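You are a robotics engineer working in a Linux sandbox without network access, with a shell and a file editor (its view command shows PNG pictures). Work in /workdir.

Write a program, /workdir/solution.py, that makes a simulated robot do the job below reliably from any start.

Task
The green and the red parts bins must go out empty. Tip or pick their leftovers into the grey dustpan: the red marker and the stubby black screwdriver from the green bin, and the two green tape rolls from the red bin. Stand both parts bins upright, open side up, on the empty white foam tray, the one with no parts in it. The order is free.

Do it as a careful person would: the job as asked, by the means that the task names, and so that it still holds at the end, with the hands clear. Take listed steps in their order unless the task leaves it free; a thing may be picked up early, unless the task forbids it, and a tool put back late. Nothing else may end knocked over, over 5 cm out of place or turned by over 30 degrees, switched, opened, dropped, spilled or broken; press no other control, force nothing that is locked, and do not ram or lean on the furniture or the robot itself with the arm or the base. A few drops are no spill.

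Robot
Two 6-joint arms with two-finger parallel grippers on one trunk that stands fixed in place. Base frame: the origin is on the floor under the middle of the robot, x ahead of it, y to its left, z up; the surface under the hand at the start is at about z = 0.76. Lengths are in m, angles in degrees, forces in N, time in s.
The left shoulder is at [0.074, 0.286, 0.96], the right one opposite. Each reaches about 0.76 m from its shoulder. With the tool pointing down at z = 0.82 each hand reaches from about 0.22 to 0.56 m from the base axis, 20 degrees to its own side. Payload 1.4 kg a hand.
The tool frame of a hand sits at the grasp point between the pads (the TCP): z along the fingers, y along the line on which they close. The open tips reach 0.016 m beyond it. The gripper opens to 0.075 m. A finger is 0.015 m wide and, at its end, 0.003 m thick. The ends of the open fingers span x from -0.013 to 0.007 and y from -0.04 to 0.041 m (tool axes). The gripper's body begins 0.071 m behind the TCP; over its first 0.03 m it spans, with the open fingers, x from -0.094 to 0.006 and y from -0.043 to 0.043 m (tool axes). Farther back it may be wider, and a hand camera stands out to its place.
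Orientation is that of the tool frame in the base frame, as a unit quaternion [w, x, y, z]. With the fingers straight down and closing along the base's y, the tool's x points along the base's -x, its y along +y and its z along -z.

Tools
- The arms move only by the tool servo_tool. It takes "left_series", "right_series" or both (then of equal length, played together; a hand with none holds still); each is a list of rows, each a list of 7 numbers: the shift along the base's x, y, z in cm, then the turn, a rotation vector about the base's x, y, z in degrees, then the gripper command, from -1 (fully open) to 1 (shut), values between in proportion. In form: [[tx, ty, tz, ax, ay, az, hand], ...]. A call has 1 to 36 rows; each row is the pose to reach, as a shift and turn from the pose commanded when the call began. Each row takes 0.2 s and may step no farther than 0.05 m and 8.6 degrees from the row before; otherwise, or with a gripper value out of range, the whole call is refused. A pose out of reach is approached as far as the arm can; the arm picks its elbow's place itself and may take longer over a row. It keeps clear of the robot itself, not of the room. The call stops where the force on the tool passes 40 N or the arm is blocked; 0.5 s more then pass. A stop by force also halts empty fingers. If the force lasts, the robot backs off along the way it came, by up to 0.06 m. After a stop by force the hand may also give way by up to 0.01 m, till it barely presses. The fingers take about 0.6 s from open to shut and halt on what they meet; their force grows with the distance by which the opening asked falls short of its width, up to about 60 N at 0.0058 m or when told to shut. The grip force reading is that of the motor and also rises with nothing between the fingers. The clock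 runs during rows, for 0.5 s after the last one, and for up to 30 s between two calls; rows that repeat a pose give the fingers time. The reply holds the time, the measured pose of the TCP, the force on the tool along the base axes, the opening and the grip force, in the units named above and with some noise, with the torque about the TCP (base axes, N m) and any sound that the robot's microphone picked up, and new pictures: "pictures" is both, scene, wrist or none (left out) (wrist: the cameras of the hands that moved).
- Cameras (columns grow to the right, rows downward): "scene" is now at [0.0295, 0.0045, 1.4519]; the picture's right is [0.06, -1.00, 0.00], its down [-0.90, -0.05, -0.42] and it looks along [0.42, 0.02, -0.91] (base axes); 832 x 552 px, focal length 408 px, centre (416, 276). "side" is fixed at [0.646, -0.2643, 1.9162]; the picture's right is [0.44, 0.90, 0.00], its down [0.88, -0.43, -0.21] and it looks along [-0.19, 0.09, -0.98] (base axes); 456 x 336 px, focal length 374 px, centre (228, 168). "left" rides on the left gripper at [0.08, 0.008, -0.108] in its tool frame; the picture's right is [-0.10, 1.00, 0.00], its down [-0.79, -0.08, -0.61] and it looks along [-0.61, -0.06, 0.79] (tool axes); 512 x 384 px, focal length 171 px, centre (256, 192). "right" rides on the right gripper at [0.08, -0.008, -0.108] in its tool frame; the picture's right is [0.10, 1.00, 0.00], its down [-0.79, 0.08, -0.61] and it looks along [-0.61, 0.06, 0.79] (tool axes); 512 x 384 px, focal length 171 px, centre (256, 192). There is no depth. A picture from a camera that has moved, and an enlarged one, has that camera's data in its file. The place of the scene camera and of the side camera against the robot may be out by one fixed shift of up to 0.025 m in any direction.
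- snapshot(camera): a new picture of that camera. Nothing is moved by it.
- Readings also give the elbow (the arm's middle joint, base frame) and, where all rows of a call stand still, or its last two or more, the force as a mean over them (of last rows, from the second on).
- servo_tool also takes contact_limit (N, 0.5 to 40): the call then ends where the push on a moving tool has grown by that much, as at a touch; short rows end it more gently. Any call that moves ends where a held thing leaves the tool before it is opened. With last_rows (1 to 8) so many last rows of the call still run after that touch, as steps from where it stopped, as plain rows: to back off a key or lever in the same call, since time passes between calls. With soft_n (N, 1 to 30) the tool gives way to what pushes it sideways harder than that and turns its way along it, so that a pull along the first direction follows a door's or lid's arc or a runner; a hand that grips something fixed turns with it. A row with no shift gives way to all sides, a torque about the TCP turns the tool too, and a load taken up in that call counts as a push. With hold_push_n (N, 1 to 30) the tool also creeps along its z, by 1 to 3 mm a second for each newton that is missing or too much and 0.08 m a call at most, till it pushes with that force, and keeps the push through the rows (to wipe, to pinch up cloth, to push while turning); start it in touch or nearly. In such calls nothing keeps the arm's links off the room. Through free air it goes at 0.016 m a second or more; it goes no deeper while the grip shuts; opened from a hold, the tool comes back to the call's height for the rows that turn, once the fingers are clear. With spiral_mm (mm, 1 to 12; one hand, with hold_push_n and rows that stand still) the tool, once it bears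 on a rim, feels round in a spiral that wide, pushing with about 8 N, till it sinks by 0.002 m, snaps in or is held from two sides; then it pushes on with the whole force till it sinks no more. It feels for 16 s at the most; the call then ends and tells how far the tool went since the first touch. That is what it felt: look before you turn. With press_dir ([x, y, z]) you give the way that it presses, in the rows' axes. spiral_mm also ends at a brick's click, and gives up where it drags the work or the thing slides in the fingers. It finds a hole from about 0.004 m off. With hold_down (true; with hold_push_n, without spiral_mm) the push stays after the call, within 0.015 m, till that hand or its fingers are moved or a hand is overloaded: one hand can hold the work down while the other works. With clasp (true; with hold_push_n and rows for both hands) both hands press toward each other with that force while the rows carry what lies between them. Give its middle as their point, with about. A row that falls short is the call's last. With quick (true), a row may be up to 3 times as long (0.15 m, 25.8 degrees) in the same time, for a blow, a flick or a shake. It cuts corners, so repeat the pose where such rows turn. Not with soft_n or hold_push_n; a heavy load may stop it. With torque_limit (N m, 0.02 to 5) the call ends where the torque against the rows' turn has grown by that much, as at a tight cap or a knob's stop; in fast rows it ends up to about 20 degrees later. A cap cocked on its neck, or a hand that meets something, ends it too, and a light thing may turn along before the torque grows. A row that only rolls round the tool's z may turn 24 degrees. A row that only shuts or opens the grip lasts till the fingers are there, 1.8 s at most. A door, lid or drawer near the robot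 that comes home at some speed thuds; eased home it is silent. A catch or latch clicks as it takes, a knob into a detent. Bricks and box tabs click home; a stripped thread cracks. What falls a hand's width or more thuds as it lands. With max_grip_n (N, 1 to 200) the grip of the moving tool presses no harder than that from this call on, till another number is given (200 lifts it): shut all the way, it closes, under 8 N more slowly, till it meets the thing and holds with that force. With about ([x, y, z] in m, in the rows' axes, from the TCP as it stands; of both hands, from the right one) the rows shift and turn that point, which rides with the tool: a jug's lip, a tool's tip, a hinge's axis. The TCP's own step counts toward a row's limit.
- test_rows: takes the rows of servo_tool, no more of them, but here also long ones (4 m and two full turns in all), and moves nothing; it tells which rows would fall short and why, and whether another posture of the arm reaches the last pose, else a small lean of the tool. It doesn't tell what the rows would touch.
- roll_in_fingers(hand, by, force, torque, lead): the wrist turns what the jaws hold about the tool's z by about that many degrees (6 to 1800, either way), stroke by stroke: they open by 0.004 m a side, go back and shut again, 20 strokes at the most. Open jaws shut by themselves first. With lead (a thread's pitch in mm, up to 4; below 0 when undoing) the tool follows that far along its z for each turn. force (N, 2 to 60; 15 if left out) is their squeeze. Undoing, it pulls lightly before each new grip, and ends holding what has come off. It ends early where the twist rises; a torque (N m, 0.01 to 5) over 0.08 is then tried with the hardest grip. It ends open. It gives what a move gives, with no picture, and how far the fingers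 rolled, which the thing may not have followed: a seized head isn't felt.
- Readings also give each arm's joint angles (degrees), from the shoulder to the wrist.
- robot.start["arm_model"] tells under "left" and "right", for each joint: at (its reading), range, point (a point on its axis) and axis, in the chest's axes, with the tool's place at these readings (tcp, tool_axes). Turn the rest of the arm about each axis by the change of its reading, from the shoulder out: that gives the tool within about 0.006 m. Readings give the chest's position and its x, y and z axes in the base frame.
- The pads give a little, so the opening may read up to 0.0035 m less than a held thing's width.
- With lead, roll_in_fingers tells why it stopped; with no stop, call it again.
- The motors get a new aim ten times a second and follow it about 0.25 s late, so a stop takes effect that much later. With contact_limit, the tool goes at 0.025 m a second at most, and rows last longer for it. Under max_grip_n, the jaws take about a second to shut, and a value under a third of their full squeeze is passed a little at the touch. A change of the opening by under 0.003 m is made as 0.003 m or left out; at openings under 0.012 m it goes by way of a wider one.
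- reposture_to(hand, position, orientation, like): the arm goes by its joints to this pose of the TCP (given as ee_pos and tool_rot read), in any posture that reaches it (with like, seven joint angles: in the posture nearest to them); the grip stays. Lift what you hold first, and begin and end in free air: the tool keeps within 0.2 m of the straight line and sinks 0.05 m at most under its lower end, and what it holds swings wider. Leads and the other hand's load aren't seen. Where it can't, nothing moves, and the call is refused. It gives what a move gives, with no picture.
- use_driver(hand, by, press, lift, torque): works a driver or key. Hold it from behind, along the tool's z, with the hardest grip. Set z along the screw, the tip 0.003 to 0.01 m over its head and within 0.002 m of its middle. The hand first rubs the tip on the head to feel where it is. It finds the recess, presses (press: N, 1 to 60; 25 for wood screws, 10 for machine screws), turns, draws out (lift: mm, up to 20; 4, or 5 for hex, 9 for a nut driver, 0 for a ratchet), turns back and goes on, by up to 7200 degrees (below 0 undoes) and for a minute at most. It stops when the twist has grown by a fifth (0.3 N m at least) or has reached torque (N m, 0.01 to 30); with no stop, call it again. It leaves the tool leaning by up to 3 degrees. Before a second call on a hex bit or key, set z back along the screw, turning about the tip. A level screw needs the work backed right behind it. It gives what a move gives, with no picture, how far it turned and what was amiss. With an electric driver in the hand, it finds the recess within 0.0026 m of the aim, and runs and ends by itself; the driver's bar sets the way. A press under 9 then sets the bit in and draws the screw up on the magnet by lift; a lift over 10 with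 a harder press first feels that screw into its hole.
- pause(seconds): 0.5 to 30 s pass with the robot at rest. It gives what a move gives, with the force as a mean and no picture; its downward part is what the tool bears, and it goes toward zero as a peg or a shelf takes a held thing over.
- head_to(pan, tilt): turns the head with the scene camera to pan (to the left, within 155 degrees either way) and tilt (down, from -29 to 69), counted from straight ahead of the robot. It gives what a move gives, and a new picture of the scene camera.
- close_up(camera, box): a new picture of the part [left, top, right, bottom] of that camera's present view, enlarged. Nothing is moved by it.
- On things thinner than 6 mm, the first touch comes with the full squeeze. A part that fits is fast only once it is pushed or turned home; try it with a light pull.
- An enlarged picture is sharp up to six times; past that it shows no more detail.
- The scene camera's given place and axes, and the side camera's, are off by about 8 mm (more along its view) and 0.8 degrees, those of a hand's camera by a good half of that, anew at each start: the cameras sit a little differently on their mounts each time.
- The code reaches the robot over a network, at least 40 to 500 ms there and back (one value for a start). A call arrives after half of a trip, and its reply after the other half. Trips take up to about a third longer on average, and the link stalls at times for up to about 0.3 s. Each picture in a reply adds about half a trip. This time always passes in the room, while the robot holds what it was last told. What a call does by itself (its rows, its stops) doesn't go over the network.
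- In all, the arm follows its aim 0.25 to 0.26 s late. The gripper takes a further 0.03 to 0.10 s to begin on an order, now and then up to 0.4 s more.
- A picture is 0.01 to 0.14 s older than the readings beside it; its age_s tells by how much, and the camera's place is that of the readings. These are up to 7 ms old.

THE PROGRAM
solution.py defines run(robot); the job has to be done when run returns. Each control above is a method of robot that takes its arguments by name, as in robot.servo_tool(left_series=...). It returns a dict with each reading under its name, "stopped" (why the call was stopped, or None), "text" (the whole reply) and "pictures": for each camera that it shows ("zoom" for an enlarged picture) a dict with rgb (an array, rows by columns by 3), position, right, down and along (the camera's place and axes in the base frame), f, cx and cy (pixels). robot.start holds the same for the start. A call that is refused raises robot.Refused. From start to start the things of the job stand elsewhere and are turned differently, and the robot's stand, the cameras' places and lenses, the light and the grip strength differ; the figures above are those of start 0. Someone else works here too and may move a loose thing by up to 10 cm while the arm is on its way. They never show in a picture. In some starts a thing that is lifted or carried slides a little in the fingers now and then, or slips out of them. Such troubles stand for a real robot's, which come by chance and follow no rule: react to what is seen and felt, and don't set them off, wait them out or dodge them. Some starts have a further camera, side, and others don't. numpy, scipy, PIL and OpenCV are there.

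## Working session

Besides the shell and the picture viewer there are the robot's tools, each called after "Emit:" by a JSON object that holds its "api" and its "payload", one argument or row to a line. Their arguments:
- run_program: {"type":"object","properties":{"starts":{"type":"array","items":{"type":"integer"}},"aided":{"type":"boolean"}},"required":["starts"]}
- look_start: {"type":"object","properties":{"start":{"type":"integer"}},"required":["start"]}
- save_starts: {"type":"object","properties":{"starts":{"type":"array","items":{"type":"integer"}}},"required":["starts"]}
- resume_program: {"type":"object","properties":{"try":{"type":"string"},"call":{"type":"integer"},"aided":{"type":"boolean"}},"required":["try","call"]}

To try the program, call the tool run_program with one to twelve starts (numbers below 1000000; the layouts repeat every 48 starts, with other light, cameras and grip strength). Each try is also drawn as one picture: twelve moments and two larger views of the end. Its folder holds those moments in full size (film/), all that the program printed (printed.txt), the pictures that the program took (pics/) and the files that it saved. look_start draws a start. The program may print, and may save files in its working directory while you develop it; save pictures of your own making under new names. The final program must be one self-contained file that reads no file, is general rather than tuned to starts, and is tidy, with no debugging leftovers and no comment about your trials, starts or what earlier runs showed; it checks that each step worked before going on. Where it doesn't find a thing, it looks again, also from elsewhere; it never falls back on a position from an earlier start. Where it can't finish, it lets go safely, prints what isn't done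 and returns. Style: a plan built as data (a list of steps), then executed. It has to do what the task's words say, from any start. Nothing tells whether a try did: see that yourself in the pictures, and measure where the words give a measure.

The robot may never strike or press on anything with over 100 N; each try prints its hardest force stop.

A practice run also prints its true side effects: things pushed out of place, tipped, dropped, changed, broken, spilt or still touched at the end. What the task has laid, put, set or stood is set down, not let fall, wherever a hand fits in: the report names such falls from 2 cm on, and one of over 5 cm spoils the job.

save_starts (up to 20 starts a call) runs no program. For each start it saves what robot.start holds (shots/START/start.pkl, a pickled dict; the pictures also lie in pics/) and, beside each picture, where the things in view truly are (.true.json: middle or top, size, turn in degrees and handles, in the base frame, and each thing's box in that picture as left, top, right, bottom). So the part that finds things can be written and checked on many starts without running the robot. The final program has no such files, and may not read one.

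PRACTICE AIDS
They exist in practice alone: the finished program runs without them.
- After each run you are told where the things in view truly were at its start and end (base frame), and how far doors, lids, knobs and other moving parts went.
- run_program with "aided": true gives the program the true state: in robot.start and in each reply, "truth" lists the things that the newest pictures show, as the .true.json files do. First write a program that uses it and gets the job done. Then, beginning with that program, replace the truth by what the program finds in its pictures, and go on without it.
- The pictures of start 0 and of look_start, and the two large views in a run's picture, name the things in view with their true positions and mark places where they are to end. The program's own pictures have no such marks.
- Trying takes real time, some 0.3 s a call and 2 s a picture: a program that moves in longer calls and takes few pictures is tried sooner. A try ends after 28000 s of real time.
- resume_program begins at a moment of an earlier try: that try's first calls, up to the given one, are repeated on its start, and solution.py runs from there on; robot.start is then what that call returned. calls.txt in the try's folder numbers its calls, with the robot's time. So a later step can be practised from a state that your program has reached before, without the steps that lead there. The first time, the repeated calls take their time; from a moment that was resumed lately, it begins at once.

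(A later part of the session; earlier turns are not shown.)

Emit:
{"api": "run_program", "payload": {
  "starts": [66,70,73,74,75,76,77,96,97,98]
}}

```text
start 66: the program ran to its end; ended at 438 s after 223 calls; force stops 0; side effects: none; picture: runs/022_start66/film.png
truly, at the start (base frame, m): stubby screwdriver middle [0.445, -0.07, 0.78], turned -90.0 degrees; dustpan middle [0.483, 0.362, 0.792], turned 0.0 degrees; marker pen middle [0.53, -0.07, 0.773], turned 0.0 degrees; insulating tape middle [0.524, 0.125, 0.773], turned -101.0 degrees; insulating tape middle [0.622, 0.105, 0.773], turned -101.0 degrees; green parts bin middle [0.51, -0.07, 0.822], turned -90.0 degrees; side base tray top [0.56, -0.37, 0.78], turned -90.0 degrees; red reject bin middle [0.573, 0.115, 0.822], turned -101.0 degrees; side base tray middle [0.56, -0.37, 0.774], turned -90.0 degrees
truly, at the end (base frame, m): stubby screwdriver middle [0.554, 0.324, 0.78], turned -23.0 degrees; dustpan middle [0.483, 0.362, 0.792], turned 0.0 degrees; marker pen middle [0.538, 0.281, 0.773], turned -15.0 degrees; insulating tape middle [0.55, 0.432, 0.773], turned 2.0 degrees; insulating tape middle [0.502, 0.386, 0.773], turned -90.0 degrees; green parts bin middle [0.558, -0.283, 0.842], turned -90.0 degrees; side base tray top [0.56, -0.37, 0.779], turned -90.0 degrees; red reject bin middle [0.528, -0.455, 0.842], turned -91.0 degrees; side base tray middle [0.56, -0.37, 0.774], turned -90.0 degrees
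truly, parts that move: tester's power switch turns from -12 (shut) to 12 (open) degrees: -12 at the start, -12 to -12 on the way, -12 at the end; green test button slides from 0 (shut) to 3 (open) mm: -0 at the start, -0 to -0 on the way, -0 at the end; bench scale tare button slides from 0 (shut) to 2 (open) mm: -0 at the start, -0 to -0 on the way, -0 at the end; screwdriver bit turns from 0 (shut) to 360 (open) degrees: -0 at the start, -0 to -0 on the way, -0 at the end; screwdriver trigger turns from 0 (shut) to 5 (open) degrees: -0 at the start, -0 to -0 on the way, -0 at the end
[223] All done.
[223] END pics 59 cpu 38

start 70: the program ran to its end; ended at 453 s after 223 calls; force stops 0; side effects: none; picture: runs/022_start70/film.png
truly, at the start (base frame, m): stubby screwdriver middle [0.349, -0.153, 0.78], turned -92.0 degrees; dustpan middle [0.432, 0.262, 0.792], turned 0.0 degrees; marker pen middle [0.434, -0.157, 0.773], turned -2.0 degrees; insulating tape middle [0.454, 0.037, 0.773], turned -99.0 degrees; insulating tape middle [0.552, 0.021, 0.773], turned -99.0 degrees; green parts bin middle [0.414, -0.156, 0.822], turned -92.0 degrees; side base tray top [0.51, -0.47, 0.78], turned -90.0 degrees; red reject bin middle [0.503, 0.029, 0.822], turned -99.0 degrees; side base tray middle [0.51, -0.47, 0.774], turned -90.0 degrees
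truly, at the end (base frame, m): stubby screwdriver middle [0.496, 0.244, 0.78], turned 77.0 degrees; dustpan middle [0.432, 0.262, 0.792], turned 0.0 degrees; marker pen middle [0.486, 0.186, 0.772], turned -15.0 degrees; insulating tape middle [0.509, 0.336, 0.774], turned 180.0 degrees; insulating tape middle [0.455, 0.287, 0.773], turned -94.0 degrees; green parts bin middle [0.51, -0.382, 0.842], turned -90.0 degrees; side base tray top [0.51, -0.47, 0.779], turned -90.0 degrees; red reject bin middle [0.477, -0.554, 0.842], turned -89.0 degrees; side base tray middle [0.51, -0.47, 0.774], turned -90.0 degrees; tester's power switch middle [0.68, 0.55, 0.81], turned to -12.0 degrees (shut -12.0, open 12.0); green test button middle [0.68, 0.59, 0.812], slid to -0.0 (shut 0.0, open 0.003)
truly, parts that move: tester's power switch turns from -12 (shut) to 12 (open) degrees: -12 at the start, -12 to -12 on the way, -12 at the end; green test button slides from 0 (shut) to 3 (open) mm: -0 at the start, -0 to -0 on the way, -0 at the end; bench scale tare button slides from 0 (shut) to 2 (open) mm: -0 at the start, -0 to -0 on the way, -0 at the end; screwdriver trigger turns from 0 (shut) to 5 (open) degrees: -0 at the start, -0 to -0 on the way, -0 at the end; screwdriver bit turns from 0 (shut) to 360 (open) degrees: -0 at the start, -0 to -0 on the way, -0 at the end
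[223] All done.
[223] END pics 59 cpu 42

start 73: the program ran to its end; ended at 357 s after 158 calls; force stops 0; side effects: none; picture: runs/022_start73/film.png
truly, at the start (base frame, m): stubby screwdriver middle [0.345, -0.07, 0.78], turned -90.0 degrees; dustpan middle [0.382, 0.363, 0.792], turned 0.0 degrees; marker pen middle [0.43, -0.07, 0.773], turned 0.0 degrees; insulating tape middle [0.38, 0.141, 0.773], turned -100.0 degrees; insulating tape middle [0.478, 0.123, 0.773], turned -100.0 degrees; green parts bin middle [0.41, -0.07, 0.822], turned -90.0 degrees; side base tray top [0.46, -0.37, 0.78], turned -90.0 degrees; red reject bin middle [0.429, 0.132, 0.822], turned -100.0 degrees; side base tray middle [0.46, -0.37, 0.774], turned -90.0 degrees
truly, at the end (base frame, m): stubby screwdriver middle [0.449, 0.338, 0.78], turned 3.0 degrees; dustpan middle [0.382, 0.363, 0.792], turned 0.0 degrees; marker pen middle [0.439, 0.282, 0.773], turned -14.0 degrees; insulating tape middle [0.462, 0.432, 0.774], turned -5.0 degrees; insulating tape middle [0.402, 0.394, 0.773], turned -92.0 degrees; green parts bin middle [0.43, -0.287, 0.842], turned -89.0 degrees; side base tray top [0.46, -0.37, 0.779], turned -90.0 degrees; red reject bin middle [0.429, -0.461, 0.842], turned -90.0 degrees; side base tray middle [0.46, -0.37, 0.774], turned -90.0 degrees; tester's power switch middle [0.63, 0.65, 0.81], turned to -12.0 degrees (shut -12.0, open 12.0); power supply plug middle [0.68, 0.502, 0.805], turned -90.0 degrees; green test button middle [0.63, 0.69, 0.812], slid to -0.0 (shut 0.0, open 0.003); finished base middle [0.643, -0.643, 0.833], turned 179.0 degrees; finished base middle [0.644, -0.665, 0.833], turned 179.0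 degrees
truly, parts that move: tester's power switch turns from -12 (shut) to 12 (open) degrees: -12 at the start, -12 to -12 on the way, -12 at the end; green test button slides from 0 (shut) to 3 (open) mm: -0 at the start, -0 to -0 on the way, -0 at the end; bench scale tare button slides from 0 (shut) to 2 (open) mm: -0 at the start, -0 to -0 on the way, -0 at the end; screwdriver bit turns from 0 (shut) to 360 (open) degrees: -0 at the start, -0 to -0 on the way, -0 at the end; screwdriver trigger turns from 0 (shut) to 5 (open) degrees: -0 at the start, -0 to -0 on the way, -0 at the end
[158] All done.
[158] END pics 47 cpu 25

start 74: the program ran to its end; ended at 517 s after 230 calls; force stops 0; side effects: none; picture: runs/022_start74/film.png
truly, at the start (base frame, m): stubby screwdriver middle [0.395, -0.12, 0.78], turned -90.0 degrees; dustpan middle [0.432, 0.312, 0.792], turned 0.0 degrees; marker pen middle [0.48, -0.12, 0.773], turned 0.0 degrees; insulating tape middle [0.574, 0.087, 0.773], turned 87.0 degrees; insulating tape middle [0.474, 0.093, 0.773], turned 87.0 degrees; green parts bin middle [0.46, -0.12, 0.822], turned -90.0 degrees; side base tray top [0.51, -0.42, 0.78], turned -90.0 degrees; red reject bin middle [0.524, 0.09, 0.822], turned 87.0 degrees; side base tray middle [0.51, -0.42, 0.774], turned -90.0 degrees
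truly, at the end (base frame, m): stubby screwdriver middle [0.496, 0.289, 0.78], turned 1.0 degrees; dustpan middle [0.433, 0.312, 0.792], turned 0.0 degrees; marker pen middle [0.487, 0.236, 0.772], turned -15.0 degrees; insulating tape middle [0.509, 0.39, 0.774], turned -180.0 degrees; insulating tape middle [0.447, 0.349, 0.773], turned 95.0 degrees; green parts bin middle [0.482, -0.331, 0.842], turned -90.0 degrees; side base tray top [0.51, -0.42, 0.779], turned -90.0 degrees; red reject bin middle [0.474, -0.5, 0.842], turned 91.0 degrees; side base tray middle [0.51, -0.42, 0.774], turned -90.0 degrees; tester's power switch middle [0.68, 0.6, 0.81], turned to -12.0 degrees (shut -12.0, open 12.0); green test button middle [0.68, 0.64, 0.812], slid to -0.0 (shut 0.0, open 0.003)
truly, parts that move: tester's power switch turns from -12 (shut) to 12 (open) degrees: -12 at the start, -12 to -12 on the way, -12 at the end; green test button slides from 0 (shut) to 3 (open) mm: -0 at the start, -0 to -0 on the way, -0 at the end; bench scale tare button slides from 0 (shut) to 2 (open) mm: -0 at the start, -0 to -0 on the way, -0 at the end; screwdriver bit turns from 0 (shut) to 360 (open) degrees: -0 at the start, -0 to -0 on the way, -0 at the end; screwdriver trigger turns from 0 (shut) to 5 (open) degrees: -0 at the start, -0 to -0 on the way, -0 at the end
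[230] All done.
[230] END pics 62 cpu 40

start 75: the program ran to its end; ended at 525 s after 208 calls; force stops 0; side effects: none; picture: runs/022_start75/film.png
truly, at the start (base frame, m): stubby screwdriver middle [0.345, -0.12, 0.78], turned -90.0 degrees; dustpan middle [0.382, 0.312, 0.792], turned 0.0 degrees; marker pen middle [0.43, -0.12, 0.773], turned 0.0 degrees; insulating tape middle [0.498, 0.085, 0.773], turned 104.0 degrees; insulating tape middle [0.4, 0.061, 0.773], turned 104.0 degrees; green parts bin middle [0.41, -0.12, 0.822], turned -90.0 degrees; side base tray top [0.46, -0.42, 0.78], turned -90.0 degrees; red reject bin middle [0.449, 0.073, 0.822], turned 104.0 degrees; side base tray middle [0.46, -0.42, 0.774], turned -90.0 degrees; screwdriver trigger middle [0.68, -0.365, 0.797], turned to -0.0 degrees (shut 0.0, open 5.0)
truly, at the end (base frame, m): stubby screwdriver middle [0.416, 0.288, 0.78], turned -4.0 degrees; dustpan middle [0.382, 0.312, 0.792], turned 0.0 degrees; marker pen middle [0.439, 0.242, 0.773], turned -1.0 degrees; insulating tape middle [0.46, 0.385, 0.774], turned -176.0 degrees; insulating tape middle [0.398, 0.349, 0.773], turned -174.0 degrees; green parts bin middle [0.435, -0.338, 0.842], turned -90.0 degrees; side base tray top [0.46, -0.42, 0.779], turned -90.0 degrees; red reject bin middle [0.452, -0.504, 0.842], turned 91.0 degrees; side base tray middle [0.46, -0.42, 0.774], turned -90.0 degrees; tester's power switch middle [0.63, 0.6, 0.81], turned to -12.0 degrees (shut -12.0, open 12.0); green test button middle [0.63, 0.64, 0.812], slid to -0.0 (shut 0.0, open 0.003); power supply plug middle [0.68, 0.452, 0.805], turned -90.0 degrees; speaker tester middle [0.65,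 0.66, 0.79], turned -90.0 degrees
truly, parts that move: screwdriver trigger turns from 0 (shut) to 5 (open) degrees: -0 at the start, -0 to -0 on the way, -0 at the end; tester's power switch turns from -12 (shut) to 12 (open) degrees: -12 at the start, -12 to -12 on the way, -12 at the end; green test button slides from 0 (shut) to 3 (open) mm: -0 at the start, -0 to -0 on the way, -0 at the end; bench scale tare button slides from 0 (shut) to 2 (open) mm: -0 at the start, -0 to -0 on the way, -0 at the end; screwdriver bit turns from 0 (shut) to 360 (open) degrees: -0 at the start, -0 to -0 on the way, -0 at the end
[39] Trouble: the fingers missed the tape
[208] All done.
[208] END pics 59 cpu 36

start 76: the program ran to its end; ended at 375 s after 191 calls; force stops 0; side effects: none; picture: runs/022_start76/film.png
truly, at the start (base frame, m): stubby screwdriver middle [0.345, -0.07, 0.78], turned -90.0 degrees; dustpan middle [0.383, 0.362, 0.792], turned 0.0 degrees; marker pen middle [0.43, -0.07, 0.773], turned 0.0 degrees; insulating tape middle [0.489, 0.111, 0.773], turned 76.0 degrees; insulating tape middle [0.393, 0.135, 0.773], turned 76.0 degrees; green parts bin middle [0.41, -0.07, 0.822], turned -90.0 degrees; side base tray top [0.46, -0.37, 0.78], turned -90.0 degrees; red reject bin middle [0.441, 0.123, 0.822], turned 76.0 degrees; side base tray middle [0.46, -0.37, 0.774], turned -90.0 degrees
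truly, at the end (base frame, m): stubby screwdriver middle [0.443, 0.33, 0.78], turned -16.0 degrees; dustpan middle [0.383, 0.362, 0.792], turned 0.0 degrees; marker pen middle [0.44, 0.284, 0.773], turned -15.0 degrees; insulating tape middle [0.459, 0.437, 0.774], turned 176.0 degrees; insulating tape middle [0.392, 0.399, 0.773], turned 82.0 degrees; green parts bin middle [0.43, -0.284, 0.842], turned -89.0 degrees; side base tray top [0.46, -0.37, 0.779], turned -90.0 degrees; red reject bin middle [0.445, -0.465, 0.842], turned 91.0 degrees; side base tray middle [0.46, -0.37, 0.774], turned -90.0 degrees; tester's power switch middle [0.63, 0.65, 0.81], turned to -12.0 degrees (shut -12.0, open 12.0); power supply plug middle [0.68, 0.502, 0.805], turned -90.0 degrees; green test button middle [0.63, 0.69, 0.812], slid to -0.0 (shut 0.0, open 0.003); finished base middle [0.643, -0.643, 0.833], turned 179.0 degrees; finished base middle [0.644, -0.665, 0.833], turned 179.0 degrees
truly, parts that move: tester's power switch turns from -12 (shut) to 12 (open) degrees: -12 at the start, -12 to -12 on the way, -12 at the end; green test button slides from 0 (shut) to 3 (open) mm: -0 at the start, -0 to -0 on the way, -0 at the end; bench scale tare button slides from 0 (shut) to 2 (open) mm: -0 at the start, -0 to -0 on the way, -0 at the end; screwdriver bit turns from 0 (shut) to 360 (open) degrees: -0 at the start, -0 to -0 on the way, -0 at the end; screwdriver trigger turns from 0 (shut) to 5 (open) degrees: -0 at the start, -0 to -0 on the way, -0 at the end
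[191] All done.
[191] END pics 53 cpu 30

start 77: the program ran to its end; ended at 516 s after 210 calls; force stops 0; side effects: none; picture: runs/022_start77/film.png
truly, at the start (base frame, m): stubby screwdriver middle [0.423, -0.169, 0.78], turned 82.0 degrees; dustpan middle [0.382, 0.262, 0.792], turned 0.0 degrees; marker pen middle [0.339, -0.157, 0.773], turned 172.0 degrees; insulating tape middle [0.497, 0.035, 0.773], turned 90.0 degrees; insulating tape middle [0.397, 0.035, 0.773], turned 90.0 degrees; green parts bin middle [0.359, -0.16, 0.822], turned 82.0 degrees; side base tray top [0.46, -0.47, 0.78], turned -90.0 degrees; red reject bin middle [0.447, 0.035, 0.822], turned 90.0 degrees; side base tray middle [0.46, -0.47, 0.774], turned -90.0 degrees
truly, at the end (base frame, m): stubby screwdriver middle [0.425, 0.225, 0.78], turned 2.0 degrees; dustpan middle [0.382, 0.262, 0.792], turned 0.0 degrees; marker pen middle [0.431, 0.182, 0.773], turned -180.0 degrees; insulating tape middle [0.46, 0.339, 0.774], turned 176.0 degrees; insulating tape middle [0.398, 0.298, 0.773], turned 90.0 degrees; green parts bin middle [0.462, -0.381, 0.842], turned 90.0 degrees; side base tray top [0.46, -0.47, 0.779], turned -90.0 degrees; red reject bin middle [0.423, -0.549, 0.842], turned 91.0 degrees; side base tray middle [0.46, -0.47, 0.774], turned -90.0 degrees; tester's power switch middle [0.63, 0.55, 0.81], turned to -12.0 degrees (shut -12.0, open 12.0); green test button middle [0.63, 0.59, 0.812], slid to -0.0 (shut 0.0, open 0.003); power supply plug middle [0.68, 0.402, 0.805], turned -90.0 degrees; speaker tester middle [0.65, 0.61, 0.79], turned -90.0 degrees
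truly, parts that move: tester's power switch turns from -12 (shut) to 12 (open) degrees: -12 at the start, -12 to -12 on the way, -12 at the end; green test button slides from 0 (shut) to 3 (open) mm: -0 at the start, -0 to -0 on the way, -0 at the end; bench scale tare button slides from 0 (shut) to 2 (open) mm: -0 at the start, -0 to -0 on the way, -0 at the end; screwdriver bit turns from 0 (shut) to 360 (open) degrees: -0 at the start, -0 to -0 on the way, -0 at the end; screwdriver trigger turns from 0 (shut) to 5 (open) degrees: -0 at the start, -0 to -0 on the way, -0 at the end
[210] All done.
[210] END pics 56 cpu 38

start 96: the program ran to its end; ended at 418 s after 203 calls; force stops 0; side effects: none; picture: runs/022_start96/film.png
truly, at the start (base frame, m): stubby screwdriver middle [0.43, -0.153, 0.78], turned 90.0 degrees; dustpan middle [0.382, 0.262, 0.792], turned 0.0 degrees; marker pen middle [0.345, -0.153, 0.773], turned -180.0 degrees; insulating tape middle [0.35, 0.017, 0.773], turned -88.0 degrees; insulating tape middle [0.45, 0.021, 0.773], turned -88.0 degrees; green parts bin middle [0.365, -0.153, 0.822], turned 90.0 degrees; side base tray top [0.46, -0.47, 0.78], turned -90.0 degrees; red reject bin middle [0.4, 0.019, 0.822], turned -88.0 degrees; side base tray middle [0.46, -0.47, 0.774], turned -90.0 degrees; power supply plug middle [0.68, 0.402, 0.805], turned -90.0 degrees
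truly, at the end (base frame, m): stubby screwdriver middle [0.418, 0.228, 0.78], turned -3.0 degrees; dustpan middle [0.382, 0.262, 0.792], turned 0.0 degrees; marker pen middle [0.43, 0.186, 0.773], turned 179.0 degrees; insulating tape middle [0.398, 0.304, 0.773], turned -90.0 degrees; insulating tape middle [0.459, 0.345, 0.774], turned 0.0 degrees; green parts bin middle [0.457, -0.384, 0.842], turned 90.0 degrees; side base tray top [0.46, -0.47, 0.779], turned -90.0 degrees; red reject bin middle [0.44, -0.551, 0.842], turned -89.0 degrees; side base tray middle [0.46, -0.47, 0.774], turned -90.0 degrees; tester's power switch middle [0.63, 0.55, 0.81], turned to -12.0 degrees (shut -12.0, open 12.0); green test button middle [0.63, 0.59, 0.812], slid to -0.0 (shut 0.0, open 0.003); power supply plug middle [0.68, 0.402, 0.805], turned -90.0 degrees; speaker tester middle [0.65, 0.61, 0.79], turned -90.0 degrees
truly, parts that move: tester's power switch turns from -12 (shut) to 12 (open) degrees: -12 at the start, -12 to -12 on the way, -12 at the end; green test button slides from 0 (shut) to 3 (open) mm: -0 at the start, -0 to -0 on the way, -0 at the end; bench scale tare button slides from 0 (shut) to 2 (open) mm: -0 at the start, -0 to -0 on the way, -0 at the end; screwdriver trigger turns from 0 (shut) to 5 (open) degrees: -0 at the start, -0 to -0 on the way, -0 at the end; screwdriver bit turns from 0 (shut) to 360 (open) degrees: -0 at the start, -0 to -0 on the way, -0 at the end
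[203] All done.
[203] END pics 58 cpu 35

start 97: the program ran to its end; ended at 538 s after 248 calls; force stops 0; side effects: none; picture: runs/022_start97/film.png
truly, at the start (base frame, m): stubby screwdriver middle [0.543, -0.1, 0.78], turned 91.0 degrees; dustpan middle [0.482, 0.312, 0.792], turned 0.0 degrees; marker pen middle [0.458, -0.102, 0.773], turned -179.0 degrees; insulating tape middle [0.46, 0.07, 0.773], turned -90.0 degrees; insulating tape middle [0.56, 0.07, 0.773], turned -90.0 degrees; green parts bin middle [0.478, -0.101, 0.822], turned 91.0 degrees; side base tray top [0.56, -0.42, 0.78], turned -90.0 degrees; red reject bin middle [0.51, 0.07, 0.822], turned -90.0 degrees; side base tray middle [0.56, -0.42, 0.774], turned -90.0 degrees
truly, at the end (base frame, m): stubby screwdriver middle [0.554, 0.293, 0.78], turned 27.0 degrees; dustpan middle [0.482, 0.312, 0.792], turned 0.0 degrees; marker pen middle [0.533, 0.239, 0.773], turned 165.0 degrees; insulating tape middle [0.556, 0.38, 0.774], turned 0.0 degrees; insulating tape middle [0.5, 0.343, 0.773], turned -90.0 degrees; green parts bin middle [0.552, -0.318, 0.842], turned 90.0 degrees; side base tray top [0.56, -0.42, 0.779], turned -90.0 degrees; red reject bin middle [0.555, -0.509, 0.842], turned -90.0 degrees; side base tray middle [0.56, -0.42, 0.774], turned -90.0 degrees
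truly, parts that move: tester's power switch turns from -12 (shut) to 12 (open) degrees: -12 at the start, -12 to -12 on the way, -12 at the end; green test button slides from 0 (shut) to 3 (open) mm: -0 at the start, -0 to -0 on the way, -0 at the end; bench scale tare button slides from 0 (shut) to 2 (open) mm: -0 at the start, -0 to -0 on the way, -0 at the end; screwdriver bit turns from 0 (shut) to 360 (open) degrees: -0 at the start, -0 to -0 on the way, -0 at the end; screwdriver trigger turns from 0 (shut) to 5 (open) degrees: -0 at the start, -0 to -0 on the way, -0 at the end
[248] All done.
[248] END pics 66 cpu 51

start 98: the program ran to its end; ended at 552 s after 236 calls; force stops 0; side effects: none; picture: runs/022_start98/film.png
truly, at the start (base frame, m): stubby screwdriver middle [0.431, -0.112, 0.78], turned -84.0 degrees; dustpan middle [0.482, 0.312, 0.792], turned 0.0 degrees; marker pen middle [0.516, -0.103, 0.773], turned 6.0 degrees; insulating tape middle [0.46, 0.07, 0.773], turned -90.0 degrees; insulating tape middle [0.56, 0.07, 0.773], turned -90.0 degrees; green parts bin middle [0.496, -0.105, 0.822], turned -84.0 degrees; side base tray top [0.56, -0.42, 0.78], turned -90.0 degrees; red reject bin middle [0.51, 0.07, 0.822], turned -90.0 degrees; side base tray middle [0.56, -0.42, 0.774], turned -90.0 degrees
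truly, at the end (base frame, m): stubby screwdriver middle [0.541, 0.278, 0.78], turned -20.0 degrees; dustpan middle [0.483, 0.312, 0.792], turned 0.0 degrees; marker pen middle [0.535, 0.233, 0.773], turned -15.0 degrees; insulating tape middle [0.496, 0.346, 0.773], turned -88.0 degrees; insulating tape middle [0.56, 0.389, 0.774], turned -15.0 degrees; green parts bin middle [0.545, -0.335, 0.842], turned -90.0 degrees; side base tray top [0.56, -0.42, 0.779], turned -90.0 degrees; red reject bin middle [0.555, -0.509, 0.842], turned -90.0 degrees; side base tray middle [0.56, -0.42, 0.774], turned -90.0 degrees
truly, parts that move: tester's power switch turns from -12 (shut) to 12 (open) degrees: -12 at the start, -12 to -12 on the way, -12 at the end; green test button slides from 0 (shut) to 3 (open) mm: -0 at the start, -0 to -0 on the way, -0 at the end; bench scale tare button slides from 0 (shut) to 2 (open) mm: -0 at the start, -0 to -0 on the way, -0 at the end; screwdriver bit turns from 0 (shut) to 360 (open) degrees: -0 at the start, -0 to -0 on the way, -0 at the end; screwdriver trigger turns from 0 (shut) to 5 (open) degrees: -0 at the start, -0 to -0 on the way, -0 at the end
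[19] Trouble: the fingers missed the tape
[236] All done.
[236] END pics 64 cpu 44
```

```bash
cd /workdir; ls; cat build.sh; wc -l src/*.py core.py solution.py
```

```text
build.sh
core.py
pics
runs
shots
solution.py
src
start0
tmp
#!/bin/bash
# ./build.sh -> dev build with logging;  ./build.sh final -> clean build
cd /workdir; cat src/[a-y]_*.py | grep -v '# DEV$' > core.py
if [ "$1" = final ]; then cp core.py solution.py; else cat src/[a-z]_*.py > solution.py; fi
python3 -m py_compile solution.py && rm -rf __pycache__
   216 src/a_geom.py
   356 src/b_view.py
   242 src/c_kin.py
   277 src/d_plan.py
   484 src/e_job.py
    83 src/z_dev.py
  1558 core.py
  1658 solution.py
  4874 total
```

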